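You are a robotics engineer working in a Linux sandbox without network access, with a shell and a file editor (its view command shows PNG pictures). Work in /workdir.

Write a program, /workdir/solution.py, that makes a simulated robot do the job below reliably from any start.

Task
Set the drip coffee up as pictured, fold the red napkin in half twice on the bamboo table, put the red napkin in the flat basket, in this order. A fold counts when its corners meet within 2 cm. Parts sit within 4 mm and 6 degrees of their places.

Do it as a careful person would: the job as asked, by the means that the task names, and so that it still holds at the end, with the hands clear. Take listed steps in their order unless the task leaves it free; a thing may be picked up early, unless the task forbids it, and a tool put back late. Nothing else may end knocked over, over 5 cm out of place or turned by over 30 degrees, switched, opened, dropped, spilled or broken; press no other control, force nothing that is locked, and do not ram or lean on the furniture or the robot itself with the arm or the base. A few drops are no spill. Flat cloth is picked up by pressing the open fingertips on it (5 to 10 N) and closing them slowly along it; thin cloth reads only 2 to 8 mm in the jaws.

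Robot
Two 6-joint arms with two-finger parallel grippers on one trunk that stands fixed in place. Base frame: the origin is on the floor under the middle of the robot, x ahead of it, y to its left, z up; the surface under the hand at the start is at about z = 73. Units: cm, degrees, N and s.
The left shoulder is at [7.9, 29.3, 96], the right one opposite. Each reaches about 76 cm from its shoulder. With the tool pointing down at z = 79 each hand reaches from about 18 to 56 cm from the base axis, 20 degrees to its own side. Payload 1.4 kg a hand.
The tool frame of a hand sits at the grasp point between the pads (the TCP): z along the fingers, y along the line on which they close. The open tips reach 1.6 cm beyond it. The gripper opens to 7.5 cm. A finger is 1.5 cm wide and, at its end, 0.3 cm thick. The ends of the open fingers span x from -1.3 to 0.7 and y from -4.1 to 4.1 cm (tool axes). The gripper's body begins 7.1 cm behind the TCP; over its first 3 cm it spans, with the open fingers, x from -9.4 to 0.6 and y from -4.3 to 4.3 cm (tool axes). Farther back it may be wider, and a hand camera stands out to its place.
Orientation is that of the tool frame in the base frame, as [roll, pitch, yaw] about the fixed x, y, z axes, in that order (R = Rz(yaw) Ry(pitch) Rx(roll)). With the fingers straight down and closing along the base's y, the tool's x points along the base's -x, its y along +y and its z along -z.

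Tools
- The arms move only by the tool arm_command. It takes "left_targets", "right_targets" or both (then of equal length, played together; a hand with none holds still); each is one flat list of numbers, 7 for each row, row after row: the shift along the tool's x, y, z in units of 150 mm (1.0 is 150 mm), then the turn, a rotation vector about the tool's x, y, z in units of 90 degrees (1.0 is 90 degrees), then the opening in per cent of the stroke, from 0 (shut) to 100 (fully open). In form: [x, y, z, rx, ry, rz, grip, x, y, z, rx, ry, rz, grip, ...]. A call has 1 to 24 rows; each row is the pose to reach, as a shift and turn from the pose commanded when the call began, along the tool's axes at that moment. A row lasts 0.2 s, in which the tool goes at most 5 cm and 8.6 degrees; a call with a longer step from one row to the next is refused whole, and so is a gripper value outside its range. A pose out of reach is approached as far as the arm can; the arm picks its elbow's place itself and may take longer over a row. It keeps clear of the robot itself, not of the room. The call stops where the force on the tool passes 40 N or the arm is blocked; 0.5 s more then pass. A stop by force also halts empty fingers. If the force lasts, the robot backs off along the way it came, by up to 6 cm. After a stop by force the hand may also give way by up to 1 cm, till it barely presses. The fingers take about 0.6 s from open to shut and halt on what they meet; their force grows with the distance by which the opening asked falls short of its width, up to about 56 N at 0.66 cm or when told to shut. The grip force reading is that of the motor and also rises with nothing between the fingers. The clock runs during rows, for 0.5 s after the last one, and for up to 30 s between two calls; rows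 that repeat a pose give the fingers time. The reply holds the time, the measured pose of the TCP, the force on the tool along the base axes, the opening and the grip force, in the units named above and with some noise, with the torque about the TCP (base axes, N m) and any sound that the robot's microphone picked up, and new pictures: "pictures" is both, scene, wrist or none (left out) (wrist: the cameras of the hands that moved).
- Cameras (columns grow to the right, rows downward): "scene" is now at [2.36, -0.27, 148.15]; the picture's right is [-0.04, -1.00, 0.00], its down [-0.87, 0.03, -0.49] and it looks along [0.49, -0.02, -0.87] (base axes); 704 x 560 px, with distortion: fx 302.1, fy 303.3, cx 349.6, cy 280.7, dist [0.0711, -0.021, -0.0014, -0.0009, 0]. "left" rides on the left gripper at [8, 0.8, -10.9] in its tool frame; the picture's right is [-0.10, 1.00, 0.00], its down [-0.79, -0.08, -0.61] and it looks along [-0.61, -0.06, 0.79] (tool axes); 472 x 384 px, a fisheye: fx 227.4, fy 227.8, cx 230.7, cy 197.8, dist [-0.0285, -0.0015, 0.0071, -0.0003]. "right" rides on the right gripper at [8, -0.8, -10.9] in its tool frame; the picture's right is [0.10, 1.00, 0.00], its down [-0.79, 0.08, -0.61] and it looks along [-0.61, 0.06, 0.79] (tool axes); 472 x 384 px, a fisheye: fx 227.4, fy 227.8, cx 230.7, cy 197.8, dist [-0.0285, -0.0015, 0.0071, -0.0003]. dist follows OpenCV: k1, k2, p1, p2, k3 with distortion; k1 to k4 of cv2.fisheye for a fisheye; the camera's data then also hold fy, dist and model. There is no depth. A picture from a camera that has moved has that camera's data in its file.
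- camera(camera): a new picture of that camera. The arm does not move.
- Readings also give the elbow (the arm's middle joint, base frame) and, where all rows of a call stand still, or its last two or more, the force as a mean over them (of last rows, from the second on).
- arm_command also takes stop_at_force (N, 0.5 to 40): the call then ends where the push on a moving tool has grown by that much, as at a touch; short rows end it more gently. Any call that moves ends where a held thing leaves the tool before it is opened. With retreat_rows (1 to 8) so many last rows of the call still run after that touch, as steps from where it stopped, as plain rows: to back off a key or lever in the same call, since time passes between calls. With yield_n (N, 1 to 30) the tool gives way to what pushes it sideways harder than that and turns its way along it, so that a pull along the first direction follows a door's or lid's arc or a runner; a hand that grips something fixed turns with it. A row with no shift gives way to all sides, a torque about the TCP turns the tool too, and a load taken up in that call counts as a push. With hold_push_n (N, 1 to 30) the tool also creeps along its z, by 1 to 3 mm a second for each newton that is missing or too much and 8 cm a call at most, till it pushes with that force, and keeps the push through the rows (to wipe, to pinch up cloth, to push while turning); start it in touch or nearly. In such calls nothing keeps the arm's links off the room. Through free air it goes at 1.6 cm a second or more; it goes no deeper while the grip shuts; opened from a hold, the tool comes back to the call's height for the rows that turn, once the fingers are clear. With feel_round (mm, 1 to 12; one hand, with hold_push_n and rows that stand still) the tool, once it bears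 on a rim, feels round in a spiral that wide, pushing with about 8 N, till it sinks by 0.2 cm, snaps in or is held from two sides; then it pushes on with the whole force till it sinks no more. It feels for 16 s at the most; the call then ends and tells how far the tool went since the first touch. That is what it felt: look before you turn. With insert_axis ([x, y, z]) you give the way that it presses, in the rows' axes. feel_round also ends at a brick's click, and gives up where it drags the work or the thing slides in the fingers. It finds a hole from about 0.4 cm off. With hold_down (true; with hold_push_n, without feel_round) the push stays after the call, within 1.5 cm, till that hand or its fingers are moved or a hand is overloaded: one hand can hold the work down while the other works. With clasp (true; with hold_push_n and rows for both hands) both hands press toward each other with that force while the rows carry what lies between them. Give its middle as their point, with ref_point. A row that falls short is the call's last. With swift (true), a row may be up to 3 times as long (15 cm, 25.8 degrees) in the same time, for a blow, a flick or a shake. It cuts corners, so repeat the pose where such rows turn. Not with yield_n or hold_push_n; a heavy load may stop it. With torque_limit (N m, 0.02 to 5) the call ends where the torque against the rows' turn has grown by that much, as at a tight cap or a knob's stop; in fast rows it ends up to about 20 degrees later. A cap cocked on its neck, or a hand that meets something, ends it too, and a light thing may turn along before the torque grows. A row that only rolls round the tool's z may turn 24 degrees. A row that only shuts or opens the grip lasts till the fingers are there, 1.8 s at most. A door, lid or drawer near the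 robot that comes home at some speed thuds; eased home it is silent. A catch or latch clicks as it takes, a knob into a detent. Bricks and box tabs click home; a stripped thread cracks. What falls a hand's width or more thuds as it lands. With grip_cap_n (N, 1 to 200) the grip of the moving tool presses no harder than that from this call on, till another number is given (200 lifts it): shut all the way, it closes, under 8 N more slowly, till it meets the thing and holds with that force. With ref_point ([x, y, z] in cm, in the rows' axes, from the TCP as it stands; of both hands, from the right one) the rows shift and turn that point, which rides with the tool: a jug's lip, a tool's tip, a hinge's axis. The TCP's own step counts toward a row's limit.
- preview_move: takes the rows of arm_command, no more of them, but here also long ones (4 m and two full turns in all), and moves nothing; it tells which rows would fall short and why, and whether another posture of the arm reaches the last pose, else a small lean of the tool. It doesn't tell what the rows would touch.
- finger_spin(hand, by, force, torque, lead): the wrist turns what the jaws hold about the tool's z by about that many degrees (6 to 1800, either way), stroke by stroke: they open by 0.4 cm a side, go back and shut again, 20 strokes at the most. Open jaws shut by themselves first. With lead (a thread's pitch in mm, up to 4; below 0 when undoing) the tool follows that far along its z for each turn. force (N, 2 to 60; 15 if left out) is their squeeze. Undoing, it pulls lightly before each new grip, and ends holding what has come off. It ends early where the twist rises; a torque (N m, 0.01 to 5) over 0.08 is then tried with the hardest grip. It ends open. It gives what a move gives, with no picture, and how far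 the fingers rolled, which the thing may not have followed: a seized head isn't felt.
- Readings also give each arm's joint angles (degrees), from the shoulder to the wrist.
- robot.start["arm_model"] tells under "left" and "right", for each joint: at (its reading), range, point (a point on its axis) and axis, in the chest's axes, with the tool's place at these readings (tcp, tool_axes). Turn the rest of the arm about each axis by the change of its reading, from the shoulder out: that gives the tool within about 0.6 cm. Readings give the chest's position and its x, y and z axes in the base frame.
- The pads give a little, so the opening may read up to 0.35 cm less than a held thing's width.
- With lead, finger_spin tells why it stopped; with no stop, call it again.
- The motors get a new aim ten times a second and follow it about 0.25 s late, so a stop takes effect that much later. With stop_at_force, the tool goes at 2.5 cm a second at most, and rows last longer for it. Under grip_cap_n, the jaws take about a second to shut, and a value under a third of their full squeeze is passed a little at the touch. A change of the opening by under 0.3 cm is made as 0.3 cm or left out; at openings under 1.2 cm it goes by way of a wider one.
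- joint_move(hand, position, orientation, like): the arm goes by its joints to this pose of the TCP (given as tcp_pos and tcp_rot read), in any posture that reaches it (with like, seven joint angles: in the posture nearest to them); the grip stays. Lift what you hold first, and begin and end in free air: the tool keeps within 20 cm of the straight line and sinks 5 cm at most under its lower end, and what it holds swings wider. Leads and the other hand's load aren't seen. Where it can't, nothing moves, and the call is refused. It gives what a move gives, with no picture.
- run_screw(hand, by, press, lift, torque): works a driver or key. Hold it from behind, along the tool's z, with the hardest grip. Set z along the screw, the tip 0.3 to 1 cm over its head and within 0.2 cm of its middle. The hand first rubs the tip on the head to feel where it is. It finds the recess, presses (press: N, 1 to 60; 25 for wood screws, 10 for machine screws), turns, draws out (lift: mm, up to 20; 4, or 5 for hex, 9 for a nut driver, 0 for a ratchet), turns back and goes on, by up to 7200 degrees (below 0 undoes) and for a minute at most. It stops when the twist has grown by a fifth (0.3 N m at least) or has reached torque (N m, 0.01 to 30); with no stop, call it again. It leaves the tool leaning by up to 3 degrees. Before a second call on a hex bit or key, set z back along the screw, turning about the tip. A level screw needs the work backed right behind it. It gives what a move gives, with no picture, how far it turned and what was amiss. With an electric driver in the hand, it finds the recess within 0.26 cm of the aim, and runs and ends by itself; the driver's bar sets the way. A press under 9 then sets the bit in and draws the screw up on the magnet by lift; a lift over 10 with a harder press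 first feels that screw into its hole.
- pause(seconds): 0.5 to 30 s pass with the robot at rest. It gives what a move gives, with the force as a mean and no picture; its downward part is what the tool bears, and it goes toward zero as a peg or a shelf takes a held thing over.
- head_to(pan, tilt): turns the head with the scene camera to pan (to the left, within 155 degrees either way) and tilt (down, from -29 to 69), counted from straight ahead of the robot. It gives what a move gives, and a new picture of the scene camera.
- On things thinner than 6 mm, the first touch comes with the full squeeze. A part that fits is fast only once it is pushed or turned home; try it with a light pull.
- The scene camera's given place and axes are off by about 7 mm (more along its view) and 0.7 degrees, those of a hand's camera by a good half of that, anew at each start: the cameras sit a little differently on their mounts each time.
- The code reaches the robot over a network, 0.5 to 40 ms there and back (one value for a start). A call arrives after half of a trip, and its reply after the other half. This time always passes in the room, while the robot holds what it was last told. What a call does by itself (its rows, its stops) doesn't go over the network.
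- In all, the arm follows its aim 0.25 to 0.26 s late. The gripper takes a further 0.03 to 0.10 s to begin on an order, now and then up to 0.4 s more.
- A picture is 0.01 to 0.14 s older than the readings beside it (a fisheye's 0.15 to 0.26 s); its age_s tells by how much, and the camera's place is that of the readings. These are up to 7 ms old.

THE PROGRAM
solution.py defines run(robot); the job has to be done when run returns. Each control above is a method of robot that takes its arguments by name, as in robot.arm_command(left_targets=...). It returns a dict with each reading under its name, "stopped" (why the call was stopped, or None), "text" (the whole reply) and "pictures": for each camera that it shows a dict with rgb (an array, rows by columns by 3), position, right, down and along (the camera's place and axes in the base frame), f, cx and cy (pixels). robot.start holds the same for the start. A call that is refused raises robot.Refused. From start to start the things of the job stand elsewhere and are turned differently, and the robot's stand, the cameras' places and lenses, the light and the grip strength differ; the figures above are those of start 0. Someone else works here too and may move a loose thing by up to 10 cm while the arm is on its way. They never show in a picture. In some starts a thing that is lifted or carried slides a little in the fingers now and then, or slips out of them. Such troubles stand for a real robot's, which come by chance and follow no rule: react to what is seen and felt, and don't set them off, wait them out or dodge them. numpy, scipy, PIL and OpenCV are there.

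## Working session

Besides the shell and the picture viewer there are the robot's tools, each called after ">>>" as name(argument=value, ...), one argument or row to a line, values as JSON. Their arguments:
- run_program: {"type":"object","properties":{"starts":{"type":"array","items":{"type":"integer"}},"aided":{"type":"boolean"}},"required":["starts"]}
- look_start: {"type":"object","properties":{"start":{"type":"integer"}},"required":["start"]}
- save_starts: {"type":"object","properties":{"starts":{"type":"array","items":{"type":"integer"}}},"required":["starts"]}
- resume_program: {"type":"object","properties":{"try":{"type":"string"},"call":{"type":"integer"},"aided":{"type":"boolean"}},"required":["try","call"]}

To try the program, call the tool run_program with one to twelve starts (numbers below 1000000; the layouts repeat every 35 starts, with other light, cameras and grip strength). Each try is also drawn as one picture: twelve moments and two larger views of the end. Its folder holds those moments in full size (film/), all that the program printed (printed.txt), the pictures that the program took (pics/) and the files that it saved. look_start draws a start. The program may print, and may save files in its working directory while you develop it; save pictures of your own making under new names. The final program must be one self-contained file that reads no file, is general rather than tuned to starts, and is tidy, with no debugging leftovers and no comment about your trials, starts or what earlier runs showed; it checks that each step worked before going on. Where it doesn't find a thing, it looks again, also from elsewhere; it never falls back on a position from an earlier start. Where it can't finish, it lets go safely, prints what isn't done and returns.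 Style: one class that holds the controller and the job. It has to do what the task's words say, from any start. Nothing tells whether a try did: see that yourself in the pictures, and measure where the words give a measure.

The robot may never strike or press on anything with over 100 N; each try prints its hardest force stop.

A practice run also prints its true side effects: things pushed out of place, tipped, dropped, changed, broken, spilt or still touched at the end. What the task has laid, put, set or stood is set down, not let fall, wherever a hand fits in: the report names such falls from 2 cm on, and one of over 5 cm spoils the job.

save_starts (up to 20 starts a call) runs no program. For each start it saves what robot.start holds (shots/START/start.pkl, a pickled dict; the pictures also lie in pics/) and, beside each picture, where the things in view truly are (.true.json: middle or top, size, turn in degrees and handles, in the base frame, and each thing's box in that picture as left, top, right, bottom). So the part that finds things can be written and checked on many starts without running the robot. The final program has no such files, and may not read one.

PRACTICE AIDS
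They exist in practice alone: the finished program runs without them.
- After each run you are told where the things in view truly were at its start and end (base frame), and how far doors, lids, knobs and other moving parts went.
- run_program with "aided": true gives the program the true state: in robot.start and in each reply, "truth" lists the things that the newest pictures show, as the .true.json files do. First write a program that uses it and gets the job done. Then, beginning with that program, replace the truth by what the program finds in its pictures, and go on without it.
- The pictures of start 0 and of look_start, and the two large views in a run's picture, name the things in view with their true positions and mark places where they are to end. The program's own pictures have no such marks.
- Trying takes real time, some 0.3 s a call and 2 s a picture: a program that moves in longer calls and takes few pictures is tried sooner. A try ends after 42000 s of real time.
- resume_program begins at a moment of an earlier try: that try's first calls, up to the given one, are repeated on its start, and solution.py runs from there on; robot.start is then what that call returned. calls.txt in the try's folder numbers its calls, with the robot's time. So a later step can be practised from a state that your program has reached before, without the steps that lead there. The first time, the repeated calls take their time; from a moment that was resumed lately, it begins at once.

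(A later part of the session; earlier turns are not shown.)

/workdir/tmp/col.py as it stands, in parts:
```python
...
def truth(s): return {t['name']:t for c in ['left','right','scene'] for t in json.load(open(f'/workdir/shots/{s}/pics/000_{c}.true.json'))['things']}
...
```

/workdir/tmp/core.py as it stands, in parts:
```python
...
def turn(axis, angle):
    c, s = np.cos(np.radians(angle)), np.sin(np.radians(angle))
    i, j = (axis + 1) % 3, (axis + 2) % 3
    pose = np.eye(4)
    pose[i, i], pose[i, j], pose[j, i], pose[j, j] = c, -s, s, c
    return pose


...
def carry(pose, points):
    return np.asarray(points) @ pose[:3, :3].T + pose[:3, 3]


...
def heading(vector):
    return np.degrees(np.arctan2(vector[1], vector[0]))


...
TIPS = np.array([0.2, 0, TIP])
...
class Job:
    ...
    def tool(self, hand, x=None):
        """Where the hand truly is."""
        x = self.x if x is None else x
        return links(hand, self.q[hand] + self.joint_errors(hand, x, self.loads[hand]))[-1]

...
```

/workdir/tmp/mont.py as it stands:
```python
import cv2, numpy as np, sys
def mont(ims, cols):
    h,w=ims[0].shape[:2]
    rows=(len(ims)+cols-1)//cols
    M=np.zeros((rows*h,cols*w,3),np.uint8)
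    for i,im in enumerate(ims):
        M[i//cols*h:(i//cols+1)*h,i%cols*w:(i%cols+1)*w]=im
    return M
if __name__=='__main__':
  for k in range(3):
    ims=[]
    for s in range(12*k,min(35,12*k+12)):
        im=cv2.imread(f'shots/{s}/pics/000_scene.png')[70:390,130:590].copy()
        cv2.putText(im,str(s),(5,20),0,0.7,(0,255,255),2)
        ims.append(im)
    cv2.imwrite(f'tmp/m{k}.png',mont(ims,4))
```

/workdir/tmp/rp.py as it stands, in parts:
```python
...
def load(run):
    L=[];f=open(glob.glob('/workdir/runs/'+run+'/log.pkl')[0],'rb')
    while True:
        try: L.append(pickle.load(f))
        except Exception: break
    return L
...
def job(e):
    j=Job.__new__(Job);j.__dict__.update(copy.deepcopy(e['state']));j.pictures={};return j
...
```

```bash
cd /workdir; cat src/60_coffee.py src/80_run.py src/45_cloth.py; cat tmp/dbg.py
```

```text
    # ------------------------------------------------------------ the coffee

    def off_seat(self, name, aside=(0, 0, 0)):
        """A part's distance from its place, or from a spot aside of it, level and in height, and its tilt."""
        miss = invert(shift(*aside) @ seat(name, self.poses())) @ self.pose(name)
        return norm(miss[:2, 3]), miss[2, 3], np.degrees(np.arccos(min(miss[2, 2], 1)))

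    def sunk(self, name):
        """Whether the press has dipped into the cup, where little of it shows."""
        if name != 'press' or 'phin' not in self.anchor:
            return False
        level, height, _ = self.off_seat(name)
        return level < 1.5 and height < STACKING[name][2] + 0.8

    def between_pads(self, hand, name, x):
        held = invert(self.tool(hand, x)) @ self.pose(name, x)
        return np.array([carry(held, [0, 0, GRIPS[name][1] + 1])[1] / 0.06, held[1, 2] / np.radians(0.7)])

    def holds(self, hand, width):
        return abs(self.reading[hand + '_finger_gap'] - width) < 0.7

    def withdraw(self, hand, rise, **options):
        """Draws a hand back from a thing: upward, and along the fingers where they lean."""
        start = self.tool(hand)
        back = -start[:3, 2] * [1, 1, 0]
        self.go(hand, shift(*(back * rise * 0.7)) @ shift(z=rise) @ start, speed=1.5, **options)

    def grasp(self, name, hand, grip, width, above):
        """Comes down on a thing and closes the fingers on it; grip gives the hand's pose from the thing's."""
        def goal(rise=0.0):
            return shift(z=rise) @ grip(self.pose(name))

        self.park('left' if hand == 'right' else 'right')
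        planned = self.pose(name)[:3, 3]
        self.travel(hand, goal(above), gap=opening(width), look=True)
        if name in self.missed or norm(self.pose(name)[:3, 3] - planned) > 1.5:
            raise RuntimeError(f'the {name} has been moved')
        self.go(hand, goal(above), goal(0.3), speed=1.5, look=True)
        for _ in range(5):
            if name not in self.missed and (abs(goal() - self.tool(hand))[:3, 3] < [0.2, 0.2, 0.3]).all():
                break
            self.nudge(hand, goal(), look=True)
        if name in self.missed or norm((goal() - self.tool(hand))[:3, 3]) > 0.7:
            raise RuntimeError(f'the {name} is not between the fingers')
        self.fingers(hand, width + 0.5, 2, grip_cap_n=GRIP_FORCE)
        self.fingers(hand, 0, 1, grip_cap_n=GRIP_FORCE)
        if not self.holds(hand, width):
            raise RuntimeError(f'the fingers missed the {name}')

    def take(self, name, hand, lean, yaw):
        """Grips a part and lifts it a little."""
        width, height = GRIPS[name]
        self.grasp(name, hand, lambda pose: grip_pose(name, pose[:3, 3], yaw, lean), width, HEIGHTS[name] - height + 3)
        self.origin = self.pose(name)[:3, 3], yaw
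        self.forget(name, 1, [0.15, 0.15, 0.03, 1.5, 1.5, 0])
        self.learn(lambda x: self.between_pads(hand, name, x), hand, name)
        self.hand_over(name, hand)
        self.go(hand, shift(z=2) @ self.tool(hand), speed=1.0, look=True)

    def holding_at(self, hand, foot, yaw):
        """The hand's pose that has the held part upright at foot."""
        back = invert(self.load(hand)[1])
        return shift(*foot) @ turn(2, yaw + 90 - heading(back[:2, 1])) @ back

    def let_go(self, name, hand, rest):
        """Opens the fingers on a part that should come to rest at the given pose, and looks at it."""
        self.fingers(hand, GRIPS[name][0] + 0.5, 3)
        self.put(name, rest, [0.12, 0.12, 0.1, 1.5, 1.5, 0])
        self.missed.discard(name)
        self.fingers(hand, min(GRIPS[name][0] + 1.3, STROKE), 2, look=True)
        self.withdraw(hand, HEIGHTS[name] - GRIPS[name][1] + 2, look=True)

    def set_down(self, name, hand, yaw):
        """Brings the held part over its place, lowers it in and lets go.

        The hand's camera tells least how far away the part is, so further tries aim a little nearer and farther.
        """
        depth, aside = STACKING[name][2], np.zeros(3)

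        def over(rise):
            return self.holding_at(hand, seat(name, self.poses())[:3, 3] + aside + [0, 0, rise], yaw)

        def step(rise, wiggle=0.0):
            for support in supports(name):
                self.loosen(support, 0.02 + wiggle / 5, 0.15)
            self.nudge(hand, over(rise), wiggle, look=True)
            return self.off_seat(name, aside)[:2]

        self.travel(hand, over(depth + 2), supports(name), speed=2.0, look=True)
        if 'server' in self.missed:
            self.survey()
            self.travel(hand, over(depth + 2), supports(name), speed=2.0, look=True)
        for attempt, farther in enumerate((0, -0.2, 0.2, 0, -0.4, 0.4)):
            aside = farther * turn(2, yaw)[:3, 0]
            level, height, _ = self.off_seat(name, aside)
            for _ in range(7):
                if level < 0.1 and depth + 0.15 < height < depth + 1.0:
                    break
                level, height = step(max(depth + 0.6, height - 0.7))
            stalls = 0
            while height > (0.5 if name == 'press' else 0.15) and stalls < (1 if height < 0.3 else 3):
                before = height
                level, height = step(max(height - 0.9, -0.2), (0.2 + 0.04 * attempt) * stalls)
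                stalls += height > before - 0.12
            if height < max(0.35, depth / 4):
                break
            self.go(hand, shift(z=max(depth + 1 - height, 0.8)) @ self.tool(hand), speed=0.7, look=True)
        else:
            raise RuntimeError(f'the {name} does not go into its place')
        self.let_go(name, hand, seat(name, self.poses()))

    def stand(self, name, hand, foot, yaw):
        """Stands a held part on a free spot."""
        self.travel(hand, self.holding_at(hand, foot + [0, 0, 1.5], yaw), speed=2.0, look=True)
        for _ in range(5):
            if self.pose(name)[2, 3] > foot[2] + 0.15:
                self.nudge(hand, self.holding_at(hand, foot, yaw), look=True)
        self.let_go(name, hand, shift(*self.pose(name)[:2, 3], foot[2]))

    def set_aside(self, name):
        foot, hand, lean, yaw_up, yaw_down = plan_aside(name, self.poses(), self.cloth, self.edge)
        self.take(name, hand, lean, yaw_up)
        self.stand(name, hand, foot, yaw_down)

    def slide_server(self, way, hand, width, grip):
        """Grips a ring of the empty server and slides it over the table."""
        self.grasp('server', hand, lambda pose: pose @ grip, width, 4)
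        self.put('server', way[-1], [0.8, 0.8, 0.02, 0.1, 0.1, 5])
        self.go(hand, *(pose @ grip for pose in way[1:]), speed=0.7)
        self.fingers(hand, opening(width))
        self.withdraw(hand, 4, look=True)
        self.survey()

    def make_room(self):
        """Brings the empty server's rings within easy reach; the part nearest to it may have to give way."""
        for _ in range(3):
            poses = self.poses()
            merit = seating_merit(poses)
            slide = plan_slide(poses, self.cloth, merit + 0.6 if merit > 0 else 2) if merit < 2.8 else None
            if slide:
                self.slide_server(*slide)
            elif merit > 0:
                return
            else:
                self.set_aside(min(STACKING, key=lambda name: norm((poses[name] - poses['server'])[:3, 3])))
        if seating_merit(self.poses()) < 0:
            raise RuntimeError('the server is out of reach')

    def place(self, name):
        def plan():
            return plan_part(name, self.poses(), seat(name, self.poses())[:3, 3])

        merit, hand, lean, yaw_up, yaw_down = plan()
        if merit < 0:
            self.set_aside(name)
            merit, hand, lean, yaw_up, yaw_down = plan()
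        if merit < 0:
            raise RuntimeError(f'there is no room to handle the {name}')
        self.take(name, hand, lean, yaw_up)
        self.set_down(name, hand, yaw_down)
        level, height, tilt = self.off_seat(name)
        if level > 0.3 or abs(height) > 0.35 or tilt > 4 or name in self.missed:
            raise RuntimeError(f'the {name} does not sit in its place')
        self.placed.append(name)

    # ------------------------------------------------------------ the whole job

    def release(self):
        """Sets down what the hands hold, and lets go."""
        pinching = [hand for hand in SIDE if self.holds_cloth(hand)]
        if pinching:
            for hand in pinching:
                self.settle(hand)
            drop = min(clearance([self.tool(hand)], 0, self.poses()) for hand in pinching) - 2
            self.glide({hand: [shift(z=-max(drop, 0)) @ self.aim[hand]] for hand in pinching}, speed=1.5)
        for hand in SIDE:
            if self.load(hand):
                name = self.load(hand)[0]
                self.go(hand, shift(z=STACKING[name][2] + 1.5) @ self.tool(hand), speed=1.0)
                self.stand(name, hand, *self.origin)
            elif self.gap[hand] == 0:
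                self.fingers(hand, min(self.reading[hand + '_finger_gap'] + 2, STROKE))
                self.withdraw(hand, 3)

    def attempt(self, step, *arguments):
        """Does a step of the job; after a trouble it lets go, looks and tries again. Tells whether it is done."""
        for tries in range(6):
            try:
                if tries:
                    self.release()
                    self.survey()
                step(*arguments)
                return True
            except (RuntimeError, self.robot.Refused) as trouble:
                print(trouble)
        return False

    def begin(self):
        self.find_napkin()
        self.fixtures['card'] = shift(*self.pose('server')[:3, 3]) @ CARD

    def finish(self):
        self.release()
        for hand in sorted(SIDE, key=lambda hand: self.read(hand)[0, 3]):
            self.park(hand)

    def run(self):
        for hand in SIDE:
            self.see_fingers(hand, self.robot.start['pictures'][hand])
        steps = [('finding the things', self.begin), ('making room', self.make_room),
                 *((f'setting up the {name}', self.place, name) for name in STACKING),
                 ('folding the napkin', self.fold), ('putting the napkin in the basket', self.stow)]
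        while steps and self.attempt(*steps[0][1:]):
            del steps[0]
        for _ in range(2):
            with contextlib.suppress(RuntimeError, self.robot.Refused):
                self.finish()
        print('Not done: ' + ', '.join(words for words, *_ in steps) if steps else 'Done.')


def run(robot):
    Job(robot).run()


# ---------------------------------------------------------------- how the hands hold cloth

SQUARE = 30.3


def strains(hand, pose, gap, poses):
    """What speaks against a pose: joint limits, reach and nearby things."""
    farther = shift(*2.5 * outward(hand, pose[:3, 3])) @ pose
    short = norm((links(hand, joints(hand, farther))[-1] - farther)[:3, 3])
    room = min(clearance([pose], gap, poses, ('table', 'basket')),
               clearance([shift(z=z) @ pose for z in (0, 2, 4, 6)], gap, {name: poses[name] for name in STACKING}) - 0.5)
    return np.array([max(6 - leeway(hand, pose), 0) / 2.2 + 2 * short, 1.7 * max(1.5 - room, 0)])


def ease(aims, poses, guesses=None, level=(), fixed=None, gap=0.0, upright=10, onward=(0, 0, 0)):
    """For each hand's spot and yaw, the tool's pose with the least swing, lean and roll that reach it with ease.

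    Also returns these tilts. The hands in level keep both fingertips equally high. fixed holds the pose of a hand that stays.
    """
    def unpack(values):
        tilts = {hand: tilt * [1, 1, hand not in level] for hand, tilt in zip(aims, values.reshape(-1, 3))}
        return {hand: tips_pose(spot, yaw + tilts[hand][0], *tilts[hand][1:]) for hand, (spot, yaw) in aims.items()}, tilts

    def faults(values):
        tools, tilts = unpack(values)
        both = {**(fixed or {}), **tools}
        parts = [[1.7 * max(margin - room_between(both), 0) if len(both) > 1 else 0]]
        for hand, tilt in tilts.items():
            parts += [(tilt - [0, upright, 0]) / ([15, 10, 1] if hand in level else [30, 40, 30]), strains(hand, shift(*onward) @ tools[hand], gap, poses)]
        return np.concatenate(parts)

    margin = 1.8 + 0.15 * max(np.ptp([spot for spot, _ in aims.values()], axis=0).max() - 14, 0)
    starts = [np.ravel([(guesses or {}).get(hand, (0, upright, 0)) for hand in aims]), np.tile([0, 30, 0], len(aims))]
    fits = [least_squares(faults, start + 0.1, x_scale=10, ftol=0.01, max_nfev=15) for start in starts]
    return unpack(min(fits, key=lambda fit: fit.cost).x)


def gathering(pose, way, start, gap, step, follow):
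    """The pose and gap of a hand that has gone from one gap to another on cloth that lies toward way.

    It follows by a share of the change, so that the inner finger stays, and rolls to keep the outer one a step lower.
    """
    pivot = shift(*carry(pose, TIPS) + way * gap / 2) @ turn(2, heading(way))
    roll = np.degrees(step / max(start + 0.3, 1.5) - step / max(gap + 0.3, 1.5))
    return shift(*way * (start - gap) * follow) @ pivot @ turn(1, roll) @ invert(pivot) @ pose, gap


def flat_frame(point, yaw):
    return shift(*point[:2], TABLE) @ turn(2, yaw)


def line_aims(frame, x, z, width, facings):
    """Each hand's spot and yaw for holding the ends of a line, x ahead of its frame and z over it."""
    return {hand: (carry(frame, [x, -SIDE[hand] * width / 2, z]), heading(frame[:2, 0]) + 90 * facing)
            for hand, facing in facings.items()}


def trail(hand, frame, x, z):
    """The spot and yaw of a hand that draws a corner along a frame's x."""
    return {hand: (carry(frame, [x, 0, z]), heading(frame[:2, 0]))}


def strip_site(poses, edge, limit):
    """Where the first fold's open side is laid, no farther left than limit: a frame with x toward the fold.

    The strip points at the robot, keeps off the other things, and lets the hands finish both folds within easy reach.
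    """
    area = np.array([[x, y, 0, 2.5] for x in np.linspace(0, 19, 5) for y in np.linspace(-15, 15, 7)])
    sites = []
    for slant, y in itertools.product(range(10, 31, 4), range(-10, 36)):
        site = flat_frame([0, y], slant - 90)
        site = shift(max(edge + V['margin'], 26) - carry(site, area[:, :3])[:, 0].min()) @ site
        balls = np.column_stack([carry(site, area[:, :3]), area[:, 3]])
        room = min(distance(balls, name, pose) for name, pose in poses.items() if name in RINGS)
        reaches = [norm(carry(site, spot)[:2] - [6, -30 * SIDE[hand]])
                   for hand, spot in (('left', [4.5, 14, 0]), ('right', [28, 0, 0]), ('right', [3.5, -14, 0]))]
        sites.append((np.sum(np.maximum(np.subtract(reaches, [56, 48, 50]), 0) ** 2) / 10 + slant / 10 + abs(y - 10) / 50
                      + 10 * max(-room, 0) + 5 * max(balls[:, 1].max() - limit, 0), len(sites), site))
    return min(sites)[2]


# ======== DEBUG WRAPPER (development only)
import pickle, time, sys, traceback, copy
np.set_printoptions(precision=2, suppress=True, linewidth=220)
NM = {'server': 'coffee server', 'basket': 'flat basket', 'phin': 'phin cup', 'tea': 'small tea cup', 'pot': 'milk pot', 'lid': 'phin lid', 'press': 'phin press', 'tumbler': 'small tumbler'}
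_fit = fit_edges
SHARES = []
def fit_edges(*a):
    r = _fit(*a); SHARES.append(r[1]); return r
class Dbg(Job):
    def __init__(s, robot):
        s.f = open('out.txt', 'w'); s.pk = open('log.pkl', 'wb'); s.truth = {}; s.n = 0; s.nobs = 0; s.t0 = time.time()
        Job.__init__(s, robot); s.take_truth(robot.start)
    def P(s, *a): print(*a, file=s.f, flush=True)
    def take_truth(s, r):
        for t in r.get('truth') or []: s.truth[t['name']] = t
    def where(s): return '>'.join(f.name for f in traceback.extract_stack() if f.name in Job.__dict__ and f.name not in ('run', 'note', 'play', 'glide', 'attempt', 'place', 'step', 'observe', 'go', 'fold', 'stow', 'glance'))[-60:]
    def state(s): return copy.deepcopy({k: v for k, v in s.__dict__.items() if k not in ('robot', 'f', 'pk', 'pictures', 'reading')} | {'reading': {k: v for k, v in s.reading.items() if k not in ('pictures', 'text')}})
    def note(s, r):
        s.n += 1; s.take_truth(r); Job.note(s, r)
    def play(s, rows, look=False, **o):
        try: return Job.play(s, rows, look, **o)
        finally: s.report(rows)
    def report(s, rows):
        r = s.reading
        for h in rows:
            s.P('#%d t%.0f w%.0f' % (s.n, r['clock'], time.time() - s.t0), s.where(), h[0], len(rows[h]), s.tool(h)[:3, 3], 'lag', (s.read(h) - s.aim[h])[:3, 3], 'F', r[h + '_force'], 'gap', r[h + '_finger_gap'], r[h + '_finger_force'], (r['stopped'] or ''.join(str(v) for k, v in r.items() if 'out of reach' in k))[:90])
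    def see(s, c, name):
        k = len(SHARES); r = Job.see(s, c, name)
        if SHARES[k:]: s.line += ' %s%s%s' % (name[:3], {True: ':', False: '!', None: '?'}[r], '/'.join('%d' % (100 * v) for v in SHARES[k:]))
        return r
    def observe(s, c, p):
        pickle.dump(dict(i=s.nobs, n=s.n, where=s.where(), cam=c, pic={k: v for k, v in p.items() if k != 'rgb'}, png=cv2.imencode('.png', p['rgb'])[1], state=s.state()), s.pk); s.pk.flush()
        s.line = ''; r = Job.observe(s, c, p); extra = ''
        for name in STACKING:
            if name in s.anchor and name not in s.placed and all(n in s.anchor for n in supports(name)):
                d = s.pose(name)[:3, 3] - seat(name, s.poses())[:3, 3]; extra = ' | %s off %s tilt %.1f' % (name, d, s.off_seat(name)[2])
                sup = STACKING[name][0]
                if NM[name] in s.truth and NM[sup] in s.truth:
                    def mid(n): return carry(s.pose(n), [0, 0, {'server': .95}.get(n) or max(b[2] for b in BODIES[n]) / 2])
                    extra += ' ERR %s ttilt %s' % (mid(name) - mid(sup) - np.subtract(s.truth[NM[name]]['centre'], s.truth[NM[sup]]['centre']), s.truth[NM[name]].get('tilt'))
                break
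        s.P('  obs%d' % s.nobs, c[0], s.line, extra); s.nobs += 1
        return r
def run(robot):
    j = Dbg(robot); import builtins
    def pr(*a, **k):
        if 'file' not in k: j.P('>>', *a)
        else: builtins.print(*a, **k)
    globals()['print'] = pr
    try: j.run()
    except (Exception, KeyboardInterrupt):
        j.P(traceback.format_exc()); print(traceback.format_exc()[-100:])
    j.P('END', j.n, time.process_time())
```

```bash
cd /workdir/tmp; cat seq.py; cat f15.py; cat f16.py; python3 seq.py 042 F1 pinl pinr opnr opnl pre F2 | sed 's/{.*}//' | cut -c1-120 | head -110
```

```text
# seq.py RUN [tags]: napkin offsets (relative to corner 3, packet frame) at the end of each phase
from rp import *
def phases(L):
    S=[];last=''
    for e in L:
        t=e['state']['truth'].get('red napkin');w=e['where']
        if not t or t['lies_open']>.9: continue
        if 'survey' in w: tag={'first_fold':'F1','second_fold':'F2','square_up':'SQ','swivel':'SW','draw_into_basket':'END'}.get(last)
        else:
            last=next((n for n in('first_fold','second_fold','square_up','swivel','draw_into_basket') if n in w),last);tag=None
            if last=='second_fold': tag='opn'+e['cam'][0] if w.endswith('open_toward') else 'pre' if w.endswith('smooth>touch') else 'pin'+e['cam'][0] if w.endswith('pinch>rise') else None
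            elif last=='square_up': tag='sqp' if w.endswith('pinch>rise') else 'sqo' if w.endswith('square_up>rise') or w.endswith('open_toward') else None
            elif last=='draw_into_basket': tag='cap' if w.endswith('pinch>rise') else 'cal' if w.endswith('basket>lead') else None
        if not tag: continue
        if S and S[-1][0]==tag: S.pop()
        S.append((tag,e))
    return S
def offsets(e):
    t=e['state']['truth']['red napkin'];C=np.array(t['own_corners']);one=norm(C[0]-C[1])>20
    a=heading(C[3]-C[2]) if one else heading(C.mean(0)-t['centre'])-45;R=turn(2,a)[:3,:3]
    return one,a,(C-C[3])@R,t
if __name__=='__main__':
  for d in sorted(glob.glob('/workdir/runs/'+sys.argv[1]+'*')):
    L=load(d.split('/')[-1]);o=open(d+'/out.txt').read();k=d.split('start')[-1];print(k,o.split('\n')[0][:70],[l[3:50] for l in o.split('\n') if l[:2]=='>>'][:8])
    for tag,e in phases(L):
        if len(sys.argv)>2 and tag not in sys.argv[2:]: continue
        one,a,C,t=offsets(e);f=lambda v:'%4.1f,%4.1f,%4.1f'%tuple(v)
        if one: print('   %-4s#%d a%3.0f 0-3 %s | 1-2 %s'%(tag,e['i'],a,f(C[0]),f(C[1]-C[2])))
        else: print('   %-4s#%d a%3.0f c0 %s | c1 %s | c2 %s MAX %.1f xy %.1f'%(tag,e['i'],a,f(C[0]),f(C[1]),f(C[2]),norm(C[:,None]-C,axis=2).max(),norm(C[:,None,:2]-C[:,:2],axis=2).max()))
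# f15.py RUN tags starts...: one row per start, one column per phase
from seq import *
import subprocess
tags=sys.argv[2].split(',');ims=[]
for k in sys.argv[3:]:
    L=load(sys.argv[1]+'_start'+k);S=dict(phases(L))
    for tag in tags:
        tag,_,o=tag.partition('@')
        if tag not in S: ims.append(np.zeros((216,240,3),'u1'));continue
        e=L[S[tag]['i']+int(o or 0)];p=pic(e);im=p['rgb'][...,::-1]
        if e['cam']=='scene':
            u=project(p,carry(invert(camera_pose(p)),e['state']['truth']['red napkin']['centre'])).astype(int);im=cv2.resize(im[max(u[1]-54,0):u[1]+54,max(u[0]-60,0):u[0]+60],(240,216),interpolation=cv2.INTER_CUBIC)
        else: im=cv2.resize(im[60:258,125:345][::-1,::-1],(240,216),interpolation=cv2.INTER_CUBIC)
        cv2.putText(im,'%s %s:%d'%(k,tag,e['i']),(3,14),0,.5,(0,0,0),2);ims.append(im)
cv2.imwrite('/workdir/tmp/a.png',mont(ims,len(tags)*(2 if len(tags)<5 else 1)))
# f16.py RUN_start...: corner 1 and 2 relative to the left fingertips through fold 2 (x along strip, y left)
from seq import *
for r in sys.argv[1:]:
    L=load(r.replace('_','_start'));print(r);a=None
    for e in L:
        if 'second_fold' not in e['where']: continue
        j=job(e);C=np.array(j.truth['red napkin']['own_corners'])
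        if a is None: a=heading(C[3]-C[2]);R=turn(2,a)[:3,:3]
        T=carry(j.tool('left'),TIPS)
        print(e['cam'][0],'  %3d %-28s tipz %4.1f gap %.2f'%(e['i'],e['where'][-28:],T[2]-73,j.reading['left_finger_gap']),'c1',(C[1]-T)@R,'c2',(C[2]-T)@R)
840  ['the lid has been moved', 'Done.']
   F1  #154 a  9 0-3  0.2,-1.2, 0.0 | 1-2  1.0,-1.8, 0.4
   pinl#160 a 11 0-3  0.5,-0.9, 0.1 | 1-2 -0.1,-1.7, 0.4
   pinr#166 a 10 0-3  0.5,-0.9, 0.0 | 1-2 -0.0,-1.3, 1.2
   opnr#176 a 23 c0  0.4,-0.3, 0.0 | c1 -3.8,-2.0, 3.7 | c2 -3.4,-0.4, 2.9 MAX 5.8 xy 4.5
   opnl#179 a 19 c0  0.4,-0.1, 0.0 | c1 -0.1,-0.7, 0.4 | c2 -1.9,-0.2, 1.3 MAX 2.6 xy 2.2
   pre #182 a 19 c0  0.4,-0.1, 0.0 | c1 -0.2,-0.8, 0.3 | c2 -1.8,-0.2, 0.9 MAX 2.3 xy 2.2
   F2  #185 a 19 c0  0.4,-0.0, 0.0 | c1 -0.1,-0.6, 0.2 | c2 -1.6, 0.0, 0.3 MAX 2.0 xy 2.0
843  ['Done.']
   F1  #103 a  9 0-3 -1.0, 0.1, 0.4 | 1-2  0.2,-0.8, 0.7
   pinl#109 a 11 0-3 -0.8, 0.7, 0.0 | 1-2 -0.1, 0.0, 1.3
   pinr#115 a 10 0-3 -0.9, 0.7, 0.0 | 1-2 -0.1, 0.7, 1.1
   opnr#125 a 18 c0 -0.7, 1.2, 0.0 | c1 -5.0, 0.3, 4.5 | c2 -5.1,-0.0, 3.2 MAX 6.7 xy 5.1
   opnl#128 a 12 c0 -0.8, 1.3, 0.0 | c1 -0.8, 0.4, 0.7 | c2 -2.3, 0.4, 0.8 MAX 2.4 xy 2.3
   pre #131 a 13 c0 -0.8, 1.4, 0.0 | c1 -0.8, 0.5, 0.7 | c2 -2.1, 0.5, 0.8 MAX 2.3 xy 2.2
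   F2  #134 a 13 c0 -0.8, 1.3, 0.0 | c1 -0.8, 0.5, 0.2 | c2 -2.1, 0.9, 0.3 MAX 2.4 xy 2.3
846  ['the pot is not between the fingers', 'the pot is not between the fingers', 'the pot is not between the fingers', 
   F1  #141 a  9 0-3 -0.2,-1.7, 0.3 | 1-2  1.5,-0.7, 0.1
   pinl#147 a 12 0-3 -0.1,-1.7, 0.3 | 1-2  0.1,-0.0, 0.2
   F2  #154 a  9 0-3 -0.1,-1.7, 0.3 | 1-2  1.3, 0.1, 0.9
   pinl#160 a 10 0-3  0.0,-1.7, 0.3 | 1-2  1.7, 0.3, 1.8
   pinr#166 a  9 0-3  0.0,-1.6, 0.3 | 1-2  2.1, 1.5, 0.9
   opnr#176 a  7 c0  0.2,-1.7, 0.4 | c1 -4.4, 0.7, 2.5 | c2 -6.0, 0.2, 1.0 MAX 6.5 xy 6.5
   opnl#179 a  4 c0  0.1,-1.3, 0.2 | c1 -1.9, 0.9, 0.0 | c2 -3.3, 0.2, 2.4 MAX 4.3 xy 3.7
   pre #182 a  4 c0  0.1,-1.3, 0.1 | c1 -2.0, 0.9, 0.0 | c2 -3.2, 0.2, 2.3 MAX 4.3 xy 3.6
   F2  #185 a  3 c0  0.0,-1.2, 0.0 | c1 -2.0, 1.0, 0.0 | c2 -1.8, 1.1, 1.3 MAX 3.2 xy 3.0
849  ['Done.']
   F1  #118 a 10 0-3 -1.2,-0.1, 0.3 | 1-2  0.4,-2.0, 0.4
   pinl#124 a 11 0-3 -1.1,-0.1, 0.3 | 1-2 -0.4,-2.4, 2.5
   pinr#130 a 12 0-3 -1.1,-0.1, 0.3 | 1-2 -0.0,-0.7, 3.4
   opnr#140 a 21 c0 -0.9, 0.5, 0.2 | c1 -4.6,-1.7, 4.3 | c2 -4.3, 0.2, 1.4 MAX 6.5 xy 4.9
   opnl#143 a 17 c0 -1.0, 0.5, 0.1 | c1  0.1,-1.5, 0.5 | c2 -4.1, 0.4, 1.5 MAX 4.6 xy 4.5
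   pre #146 a 17 c0 -0.9, 0.4, 0.1 | c1  0.1,-1.6, 0.5 | c2 -4.0, 0.4, 1.6 MAX 4.7 xy 4.6
   F2  #149 a 15 c0 -1.1, 0.6, 0.1 | c1  0.1,-1.4, 0.4 | c2 -1.6, 0.4, 1.2 MAX 2.7 xy 2.6
852  ['the napkin does not lie in the basket', 'Not done: putting the napkin in the basket']
   F1  #119 a  9 0-3  0.1,-2.0, 0.0 | 1-2  2.6,-0.5, 0.1
   pinl#125 a 11 0-3  0.3,-2.1, 0.0 | 1-2  0.5, 0.6,-2.2
   pinr#131 a  8 0-3  0.2,-2.2, 0.0 | 1-2  0.5, 0.0,-1.7
   opnr#141 a 18 c0  0.3,-0.9, 0.0 | c1 -2.5,-2.2, 1.2 | c2 -4.5,-1.1, 2.7 MAX 5.6 xy 4.9
   opnl#144 a 12 c0  0.4,-0.9, 0.0 | c1 -2.2,-2.3, 1.2 | c2 -0.8,-2.5, 1.4 MAX 3.4 xy 3.2
   pre #147 a 14 c0  0.4,-1.1, 0.1 | c1 -2.4,-2.5, 1.1 | c2 -1.7,-1.9, 1.8 MAX 3.6 xy 3.4
   F2  #150 a 12 c0  0.5,-0.2, 0.0 | c1 -2.2,-2.4, 0.5 | c2 -0.3,-2.9, 0.4 MAX 3.5 xy 3.5
853  ['Done.']
   F1  #114 a 11 0-3  0.2,-0.6, 0.3 | 1-2  0.9,-1.6, 0.7
   pinl#120 a 15 0-3  0.4,-0.7, 0.1 | 1-2  0.1, 0.3,-0.2
   pinr#126 a 13 0-3  0.5,-0.6, 0.1 | 1-2  0.0, 0.2,-0.3
   opnr#136 a 20 c0  0.4,-0.1, 0.0 | c1 -3.5,-1.0, 3.2 | c2 -3.6,-1.2, 3.5 MAX 5.4 xy 4.1
   opnl#139 a 16 c0  0.4,-0.0, 0.0 | c1  0.0,-0.6, 0.8 | c2 -0.4,-0.5, 1.0 MAX 1.4 xy 1.0
   pre #142 a 15 c0  0.5,-0.0, 0.0 | c1  0.0,-0.6, 0.7 | c2 -0.4,-0.5, 1.0 MAX 1.5 xy 1.1
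   F2  #145 a 15 c0  0.4, 0.2, 0.0 | c1  0.1,-0.5, 0.2 | c2 -0.4,-0.2, 0.3 MAX 0.9 xy 0.8
854  ['Done.']
   F1  #111 a  9 0-3 -0.3,-1.0, 0.1 | 1-2  0.9,-0.9, 0.9
   pinl#117 a 10 0-3 -0.2,-0.6, 0.1 | 1-2  0.3,-1.6, 1.7
   pinr#123 a 10 0-3 -0.3,-0.5, 0.1 | 1-2  0.7,-0.4, 1.8
   opnr#133 a 18 c0 -0.3, 0.1, 0.1 | c1 -4.4,-1.4, 4.2 | c2 -4.0, 0.2, 2.2 MAX 6.2 xy 4.6
   opnl#136 a 16 c0 -0.3, 0.3, 0.0 | c1 -0.8, 0.4, 0.4 | c2 -2.8, 0.7, 0.9 MAX 3.0 xy 2.9
   pre #139 a 16 c0 -0.4, 0.4, 0.0 | c1 -0.9, 0.4, 0.3 | c2 -2.6, 1.0, 1.0 MAX 3.0 xy 2.8
   F2  #142 a 16 c0 -0.4, 0.4, 0.0 | c1 -0.9, 0.4, 0.3 | c2 -2.5, 1.0, 0.4 MAX 2.7 xy 2.7
858  ['the tumbler has been moved', 'Done.']
   F1  #117 a 10 0-3  0.2,-1.2, 0.4 | 1-2  1.0,-1.9, 0.2
   pinl#123 a 12 0-3  0.3,-0.8, 0.2 | 1-2  0.4,-0.9,-0.6
   pinr#129 a 10 0-3  0.2,-0.6, 0.1 | 1-2  3.3,-1.6, 0.7
   opnr#139 a 20 c0  0.4,-0.4, 0.1 | c1 -3.6,-1.1, 1.7 | c2 -13.3,-8.9, 1.7 MAX 16.2 xy 16.2
   opnl#142 a 19 c0  0.4,-0.4, 0.1 | c1 -2.2,-0.6, 1.6 | c2 -13.3,-9.0, 1.6 MAX 16.3 xy 16.2
   pre #145 a 18 c0  0.3,-0.3, 0.0 | c1 -2.2,-0.4, 1.4 | c2 -13.3,-8.9, 1.6 MAX 16.2 xy 16.1
   F2  #148 a 18 c0  0.3, 0.1, 0.0 | c1 -1.1, 0.2, 1.1 | c2 -13.3,-9.0, 1.6 MAX 16.4 xy 16.3
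861  ['Done.']
   F1  #107 a 10 0-3 -0.2,-1.3, 0.2 | 1-2  3.0, 0.6, 0.0
   pinl#113 a 12 0-3 -0.1,-1.1, 0.2 | 1-2  0.1, 0.6, 0.1
   pinr#119 a 10 0-3  0.0,-1.0, 0.1 | 1-2  0.0, 0.6,-0.2
   opnr#129 a 23 c0 -0.1,-0.3, 0.1 | c1 -4.1, 0.4, 3.3 | c2 -4.3,-0.1, 3.2 MAX 5.4 xy 4.3
   opnl#132 a 17 c0 -0.1,-0.2, 0.1 | c1 -0.6, 0.7, 0.1 | c2 -1.1,-0.5, 1.1 MAX 1.6 xy 1.3
   pre #135 a 17 c0 -0.1,-0.2, 0.1 | c1 -0.6, 0.7, 0.1 | c2 -1.1,-0.5, 1.2 MAX 1.7 xy 1.3
   F2  #138 a 18 c0  0.0,-0.2, 0.0 | c1 -0.7, 1.1, 0.2 | c2 -0.6,-0.1, 0.3 MAX 1.5 xy 1.5
864  ['the server is not between the fingers', 'the server is not between the fingers', 'the server is not between the f
   F1  #193 a  7 0-3 -0.1,-1.1, 0.4 | 1-2  0.9,-2.1, 0.1
   pinl#199 a  9 0-3  0.0,-1.1, 0.4 | 1-2  0.1, 0.2, 0.0
   pinr#205 a  7 0-3 -0.0,-1.1, 0.4 | 1-2  0.0, 0.1,-0.1
   opnr#215 a 15 c0  0.2,-0.3, 0.0 | c1 -4.4,-0.6, 2.4 | c2 -4.4,-0.7, 2.5 MAX 5.3 xy 4.7
   opnl#218 a  7 c0  0.2,-0.0, 0.0 | c1 -1.1,-1.3, 0.7 | c2 -1.7,-2.2, 0.5 MAX 2.9 xy 2.9
   pre #221 a  8 c0  0.1,-0.0, 0.0 | c1 -1.3,-1.1, 0.8 | c2 -1.9,-1.9, 0.7 MAX 2.8 xy 2.7
   F2  #224 a  7 c0  0.1, 0.1, 0.0 | c1 -1.2,-0.9, 0.5 | c2 -1.4,-1.3, 0.5 MAX 2.1 xy 2.1
869  ['the phin has been moved', 'Done.']
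   F1  #134 a  7 0-3  0.9,-1.4, 0.4 | 1-2  1.7,-0.2, 0.3
   pinl#140 a  9 0-3  0.9,-0.9, 0.3 | 1-2 -0.2, 1.4, 0.0
   pinr#146 a  7 0-3  0.9,-0.9, 0.2 | 1-2  0.1, 1.3,-0.7
   opnr#156 a 17 c0  1.0, 0.2, 0.1 | c1 -2.0, 0.4, 2.7 | c2 -2.9,-0.8, 2.9 MAX 4.9 xy 4.0
   opnl#159 a  8 c0  1.0, 0.4, 0.1 | c1  1.3,-1.9, 2.8 | c2  0.1,-1.8, 2.2 MAX 3.6 xy 2.4
   pre #162 a 10 c0  1.0, 0.3, 0.1 | c1  2.1,-1.5, 2.0 | c2 -1.0,-1.5, 3.1 MAX 4.0 xy 3.0
   F2  #165 a  8 c0  0.9, 0.4, 0.0 | c1  2.6,-0.2, 0.9 | c2  1.8,-1.7, 1.3 MAX 2.8 xy 2.6
874  ['Done.']
   F1  #116 a  9 0-3  0.4,-1.5, 0.0 | 1-2  1.8, 0.1, 0.2
   pinl#122 a 10 0-3  0.9,-1.5, 0.1 | 1-2 -0.2,-0.3, 1.8
   pinr#128 a 10 0-3  0.9,-1.6, 0.1 | 1-2  0.0, 0.7, 1.7
   opnr#138 a 17 c0  0.9,-0.2, 0.0 | c1 -2.6,-0.4, 3.5 | c2 -2.7,-0.7, 1.7 MAX 5.0 xy 3.7
   opnl#141 a 10 c0  0.9, 0.0, 0.0 | c1  0.9, 0.0, 0.1 | c2  0.2,-1.3, 2.5 MAX 2.9 xy 1.5
   pre #144 a 10 c0  0.9,-0.1, 0.0 | c1  1.0,-0.1, 0.1 | c2 -0.2,-1.3, 2.8 MAX 3.3 xy 1.7
   F2  #147 a  9 c0  0.9, 0.1, 0.0 | c1  0.9, 0.2, 0.1 | c2  1.7,-1.5, 0.5 MAX 2.3 xy 2.2
```

```bash
cd /workdir/tmp; cat rp.py; cat > f17.py <<'E'
# f17.py RUN: held corner relative to fingertips (u along strip, v outward) at the end of fold 1, and where it lands
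from seq import *
for d in sorted(glob.glob('/workdir/runs/'+sys.argv[1]+'*')):
    L=load(d.split('/')[-1]);F=[e for e in L if 'first_fold' in e['where']];print(d[-3:],end=' ')
    for hand,k,k2 in(('left',0,3),('right',1,2)):
        E=[e for e in F if e['cam']==hand];i=max(n for n,e in enumerate(E) if e['where'].endswith('open_toward'))
        j=job(E[i-1]);C=np.array(j.truth['red napkin']['own_corners']);R=turn(2,heading(C[3]-C[2]))[:3,:3];T=carry(j.tool(hand),TIPS)
        f=lambda v:'%4.1f,%4.1f,%4.1f'%tuple(v)
        C2=np.array(job(E[-1]).truth['red napkin']['own_corners'])
        print(hand[0],'z%.1f ln%2.0f'%(T[2]-73,np.degrees(np.arccos(-j.tool(hand)[2,2]))),'held',f((C[k]-T)@R),'low',f((C[k2]-T)@R)[:9],'end',f((C2[k]-T*[1,1,0]-[0,0,73])@R),end=' | ')
    print()
E
python3 f17.py 042; python3 f17.py 043
```

```text
import pickle,cv2,numpy as np,sys,glob,copy
sys.path.insert(0,'/workdir/tmp')
import core as c
from core import *
from mont import mont
from shapefit import drawfit,NM
np.set_printoptions(precision=2,suppress=True,linewidth=170)
def load(run):
    L=[];f=open(glob.glob('/workdir/runs/'+run+'/log.pkl')[0],'rb')
    while True:
        try: L.append(pickle.load(f))
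        except Exception: break
    return L
def pic(e): return dict(e['pic'],rgb=cv2.imdecode(e['png'],1))
def job(e):
    j=Job.__new__(Job);j.__dict__.update(copy.deepcopy(e['state']));j.pictures={};return j
def show(j,cam,sc=2,names=None):
    p=j.pictures[cam];P={n:j.pose(n) for n in j.anchor}
    return drawfit(p,p['rgb'],j.eye(cam),P,sc,names)
def crop(j,cam,name,im,sc,half=110,z=3):
    u=project(j.pictures[cam],carry(invert(j.eye(cam))@j.pose(name),[0,0,z]))
    x,y=int(u[0]*sc),int(u[1]*sc);h=int(half*sc)
    im=cv2.copyMakeBorder(im,h,h,h,h,0);return im[max(y,0):max(y,0)+2*h,max(x,0):max(x,0)+2*h]
if __name__=='__main__':
    L=load(sys.argv[1]);name=sys.argv[2];ims=[];sc=float(sys.argv[3]);half=int(sys.argv[4])
    for a in sys.argv[5:]:
        raw=a.endswith('r');e=L[int(a.rstrip('r'))];j=job(e);j.observe(e['cam'],pic(e))
        im=show(j,e['cam'],sc,['basket'] if raw else None)
        if raw: im=cv2.resize(pic(e)['rgb'][...,::-1],None,fx=sc,fy=sc,interpolation=cv2.INTER_CUBIC)
        if name!='all': im=crop(j,e['cam'],name,im,sc,half)
        im=np.ascontiguousarray(im);cv2.putText(im,a,(5,20),0,.7,(0,255,255),2);ims.append(im)
    cv2.imwrite('/workdir/tmp/a.png',mont(ims,max(1,min(len(ims),1400//ims[0].shape[1]))))
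840 l z1.7 ln29 held  3.0, 0.2, 0.3 low  2.7, 4.1 end  2.9, 2.8, 0.1 | r z2.2 ln21 held -0.5,-0.6,-0.2 low -1.9, 3.0 end -0.9, 1.2, 0.5 | 
843 l z1.5 ln25 held  2.6, 0.3, 0.3 low  3.1, 4.5 end  2.1, 4.6, 0.5 | r z2.3 ln24 held -2.3, 1.7, 1.2 low -3.5, 3.5 end -3.3, 2.7, 0.8 | 
846 l z1.7 ln23 held  0.6, 0.1,-0.0 low  1.1, 3.6 end  0.9, 1.9, 0.4 | r z2.2 ln20 held -1.4, 0.9,-0.3 low -3.7, 2.3 end -2.2, 1.4, 0.2 | 
849 l z2.0 ln37 held  2.9,-1.0, 0.8 low  4.3, 4.0 end  3.1, 3.9, 0.4 | r z2.2 ln32 held -0.5, 0.3,-0.1 low -1.9, 3.6 end -1.5, 1.5, 0.5 | 
852 l z1.7 ln33 held  2.0,-0.1, 0.4 low  2.3, 4.0 end  2.4, 2.0, 0.1 | r z2.3 ln26 held -1.3, 0.3, 0.0 low -3.6, 2.7 end -1.0, 2.2, 0.2 | 
853 l z1.7 ln29 held  2.0, 1.0, 0.2 low  1.8, 5.0 end  1.9, 4.4, 0.4 | r z2.2 ln28 held -1.3, 0.4,-0.1 low -2.8, 4.0 end -1.9, 2.3, 0.8 | 
854 l z1.5 ln32 held  2.1, 0.7, 0.5 low  2.2, 5.0 end  1.9, 4.0, 0.2 | r z2.3 ln30 held -0.3, 0.0, 1.8 low -3.8, 3.2 end -3.0, 2.3, 1.0 | 
858 l z2.0 ln35 held  2.8,-0.1, 0.6 low  2.9, 4.5 end  3.1, 3.3, 0.5 | r z2.3 ln36 held -0.5,-0.0,-0.3 low -1.9, 3.4 end -0.9, 1.5, 0.3 | 
861 l z1.8 ln28 held  2.7,-1.1, 0.2 low  3.1, 3.1 end  2.9, 1.8, 0.3 | r z2.3 ln32 held -2.2, 1.0, 0.5 low -3.8, 2.4 end -0.7, 2.9, 0.1 | 
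864 l z2.4 ln39 held  1.8,-2.0, 0.8 low  2.3, 2.4 end  2.2, 1.3, 0.5 | r z2.2 ln36 held -0.6,-1.1,-0.3 low -2.3, 2.1 end -1.5, 0.0, 0.2 | 
869 l z1.5 ln22 held  1.8,-0.5, 0.0 low  0.8, 2.9 end  1.7, 1.5, 0.5 | r z2.2 ln11 held -1.4,-0.7,-0.4 low -2.8, 2.5 end -1.1, 2.3, 0.4 | 
874 l z1.6 ln35 held  1.7,-0.3, 0.3 low  1.5, 4.2 end  1.9, 2.8, 0.1 | r z2.2 ln26 held -2.4, 1.6,-0.1 low -4.2, 3.3 end -2.4, 3.4, 0.3 | 
875 l z2.3 ln25 held  3.0,-0.9, 0.2 low  2.8, 2.7 end  2.9, 2.3, 0.2 | r z2.1 ln24 held  0.6,-1.2, 0.2 low -1.1, 1.5 end  0.0, 0.8, 0.2 | 
878 l z2.0 ln28 held  1.8,-0.8, 0.3 low  1.6, 3.0 end  1.9, 2.2, 0.7 | r z2.2 ln22 held -1.3, 0.3, 0.0 low -2.2, 2.3 end -1.3, 1.7, 0.3 | 
879 l z1.6 ln31 held  3.0,-0.0, 0.4 low  3.1, 3.6 end  3.6, 2.6, 0.4 | r z2.2 ln26 held  0.2,-0.1,-0.1 low -1.3, 2.1 end -0.1, 0.9, 0.2 | 
885 l z1.7 ln27 held  2.7,-0.4, 0.2 low  3.3, 3.5 end  3.1, 2.6, 0.2 | r z2.3 ln26 held -0.4,-0.1, 0.0 low -1.8, 2.2 end -1.0, 1.0, 0.2 | 
888 l z2.3 ln23 held  1.7,-0.2,-0.2 low  1.0, 3.3 end  1.3, 2.4, 0.3 | r z2.2 ln34 held -2.1, 2.2,-0.2 low -7.3, 2.9 end -3.9, 3.6, 0.1 | 
889 l z2.4 ln22 held  2.9, 1.0,-0.4 low  3.1, 5.9 end  3.5, 5.5, 0.5 | r z2.2 ln23 held -3.3, 2.7,-0.2 low -7.1, 4.8 end -4.1, 5.0, 0.1 | 
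890 l z2.3 ln22 held  1.2, 0.7,-0.4 low  0.3, 3.9 end  1.0, 2.6, 0.2 | r z2.2 ln33 held -4.6, 2.2, 1.4 low -7.2, 3.3 end -5.1, 4.2, 0.1 | 
893 l z2.0 ln30 held  2.8,-0.9, 0.1 low  2.7, 2.9 end  2.8, 1.8, 0.5 | r z2.3 ln36 held -0.8, 0.4,-1.2 low -5.5, 1.9 end -2.0, 1.5, 0.2 | 
894 l z1.7 ln13 held  2.1,-0.1, 0.0 low  2.2, 3.6 end  2.2, 2.5, 1.3 | r z2.3 ln13 held -2.6, 0.2, 0.0 low -4.0, 2.4 end -2.9, 2.1, 0.4 | 
897 l z1.9 ln29 held  2.6,-0.8, 0.7 low  3.8, 4.1 end  3.0, 4.3, 0.7 | r z2.3 ln29 held -3.2, 1.0,-0.5 low -4.6, 3.0 end -4.2, 1.5, 0.5 | 
900 l z2.1 ln28 held  2.8,-1.7, 0.7 low  2.7, 2.3 end  2.6, 2.4, 0.7 | r z2.3 ln32 held -2.5,-0.7,-0.2 low -4.4, 2.0 end -3.3, 1.3, 0.3 | 
903 l z2.3 ln26 held  1.6,-1.3, 0.2 low  1.0, 2.2 end  1.3, 2.1, 0.2 | r z2.3 ln32 held -2.3,-0.8,-0.6 low -4.3, 1.8 end -2.7, 1.3, 0.4 | 
```

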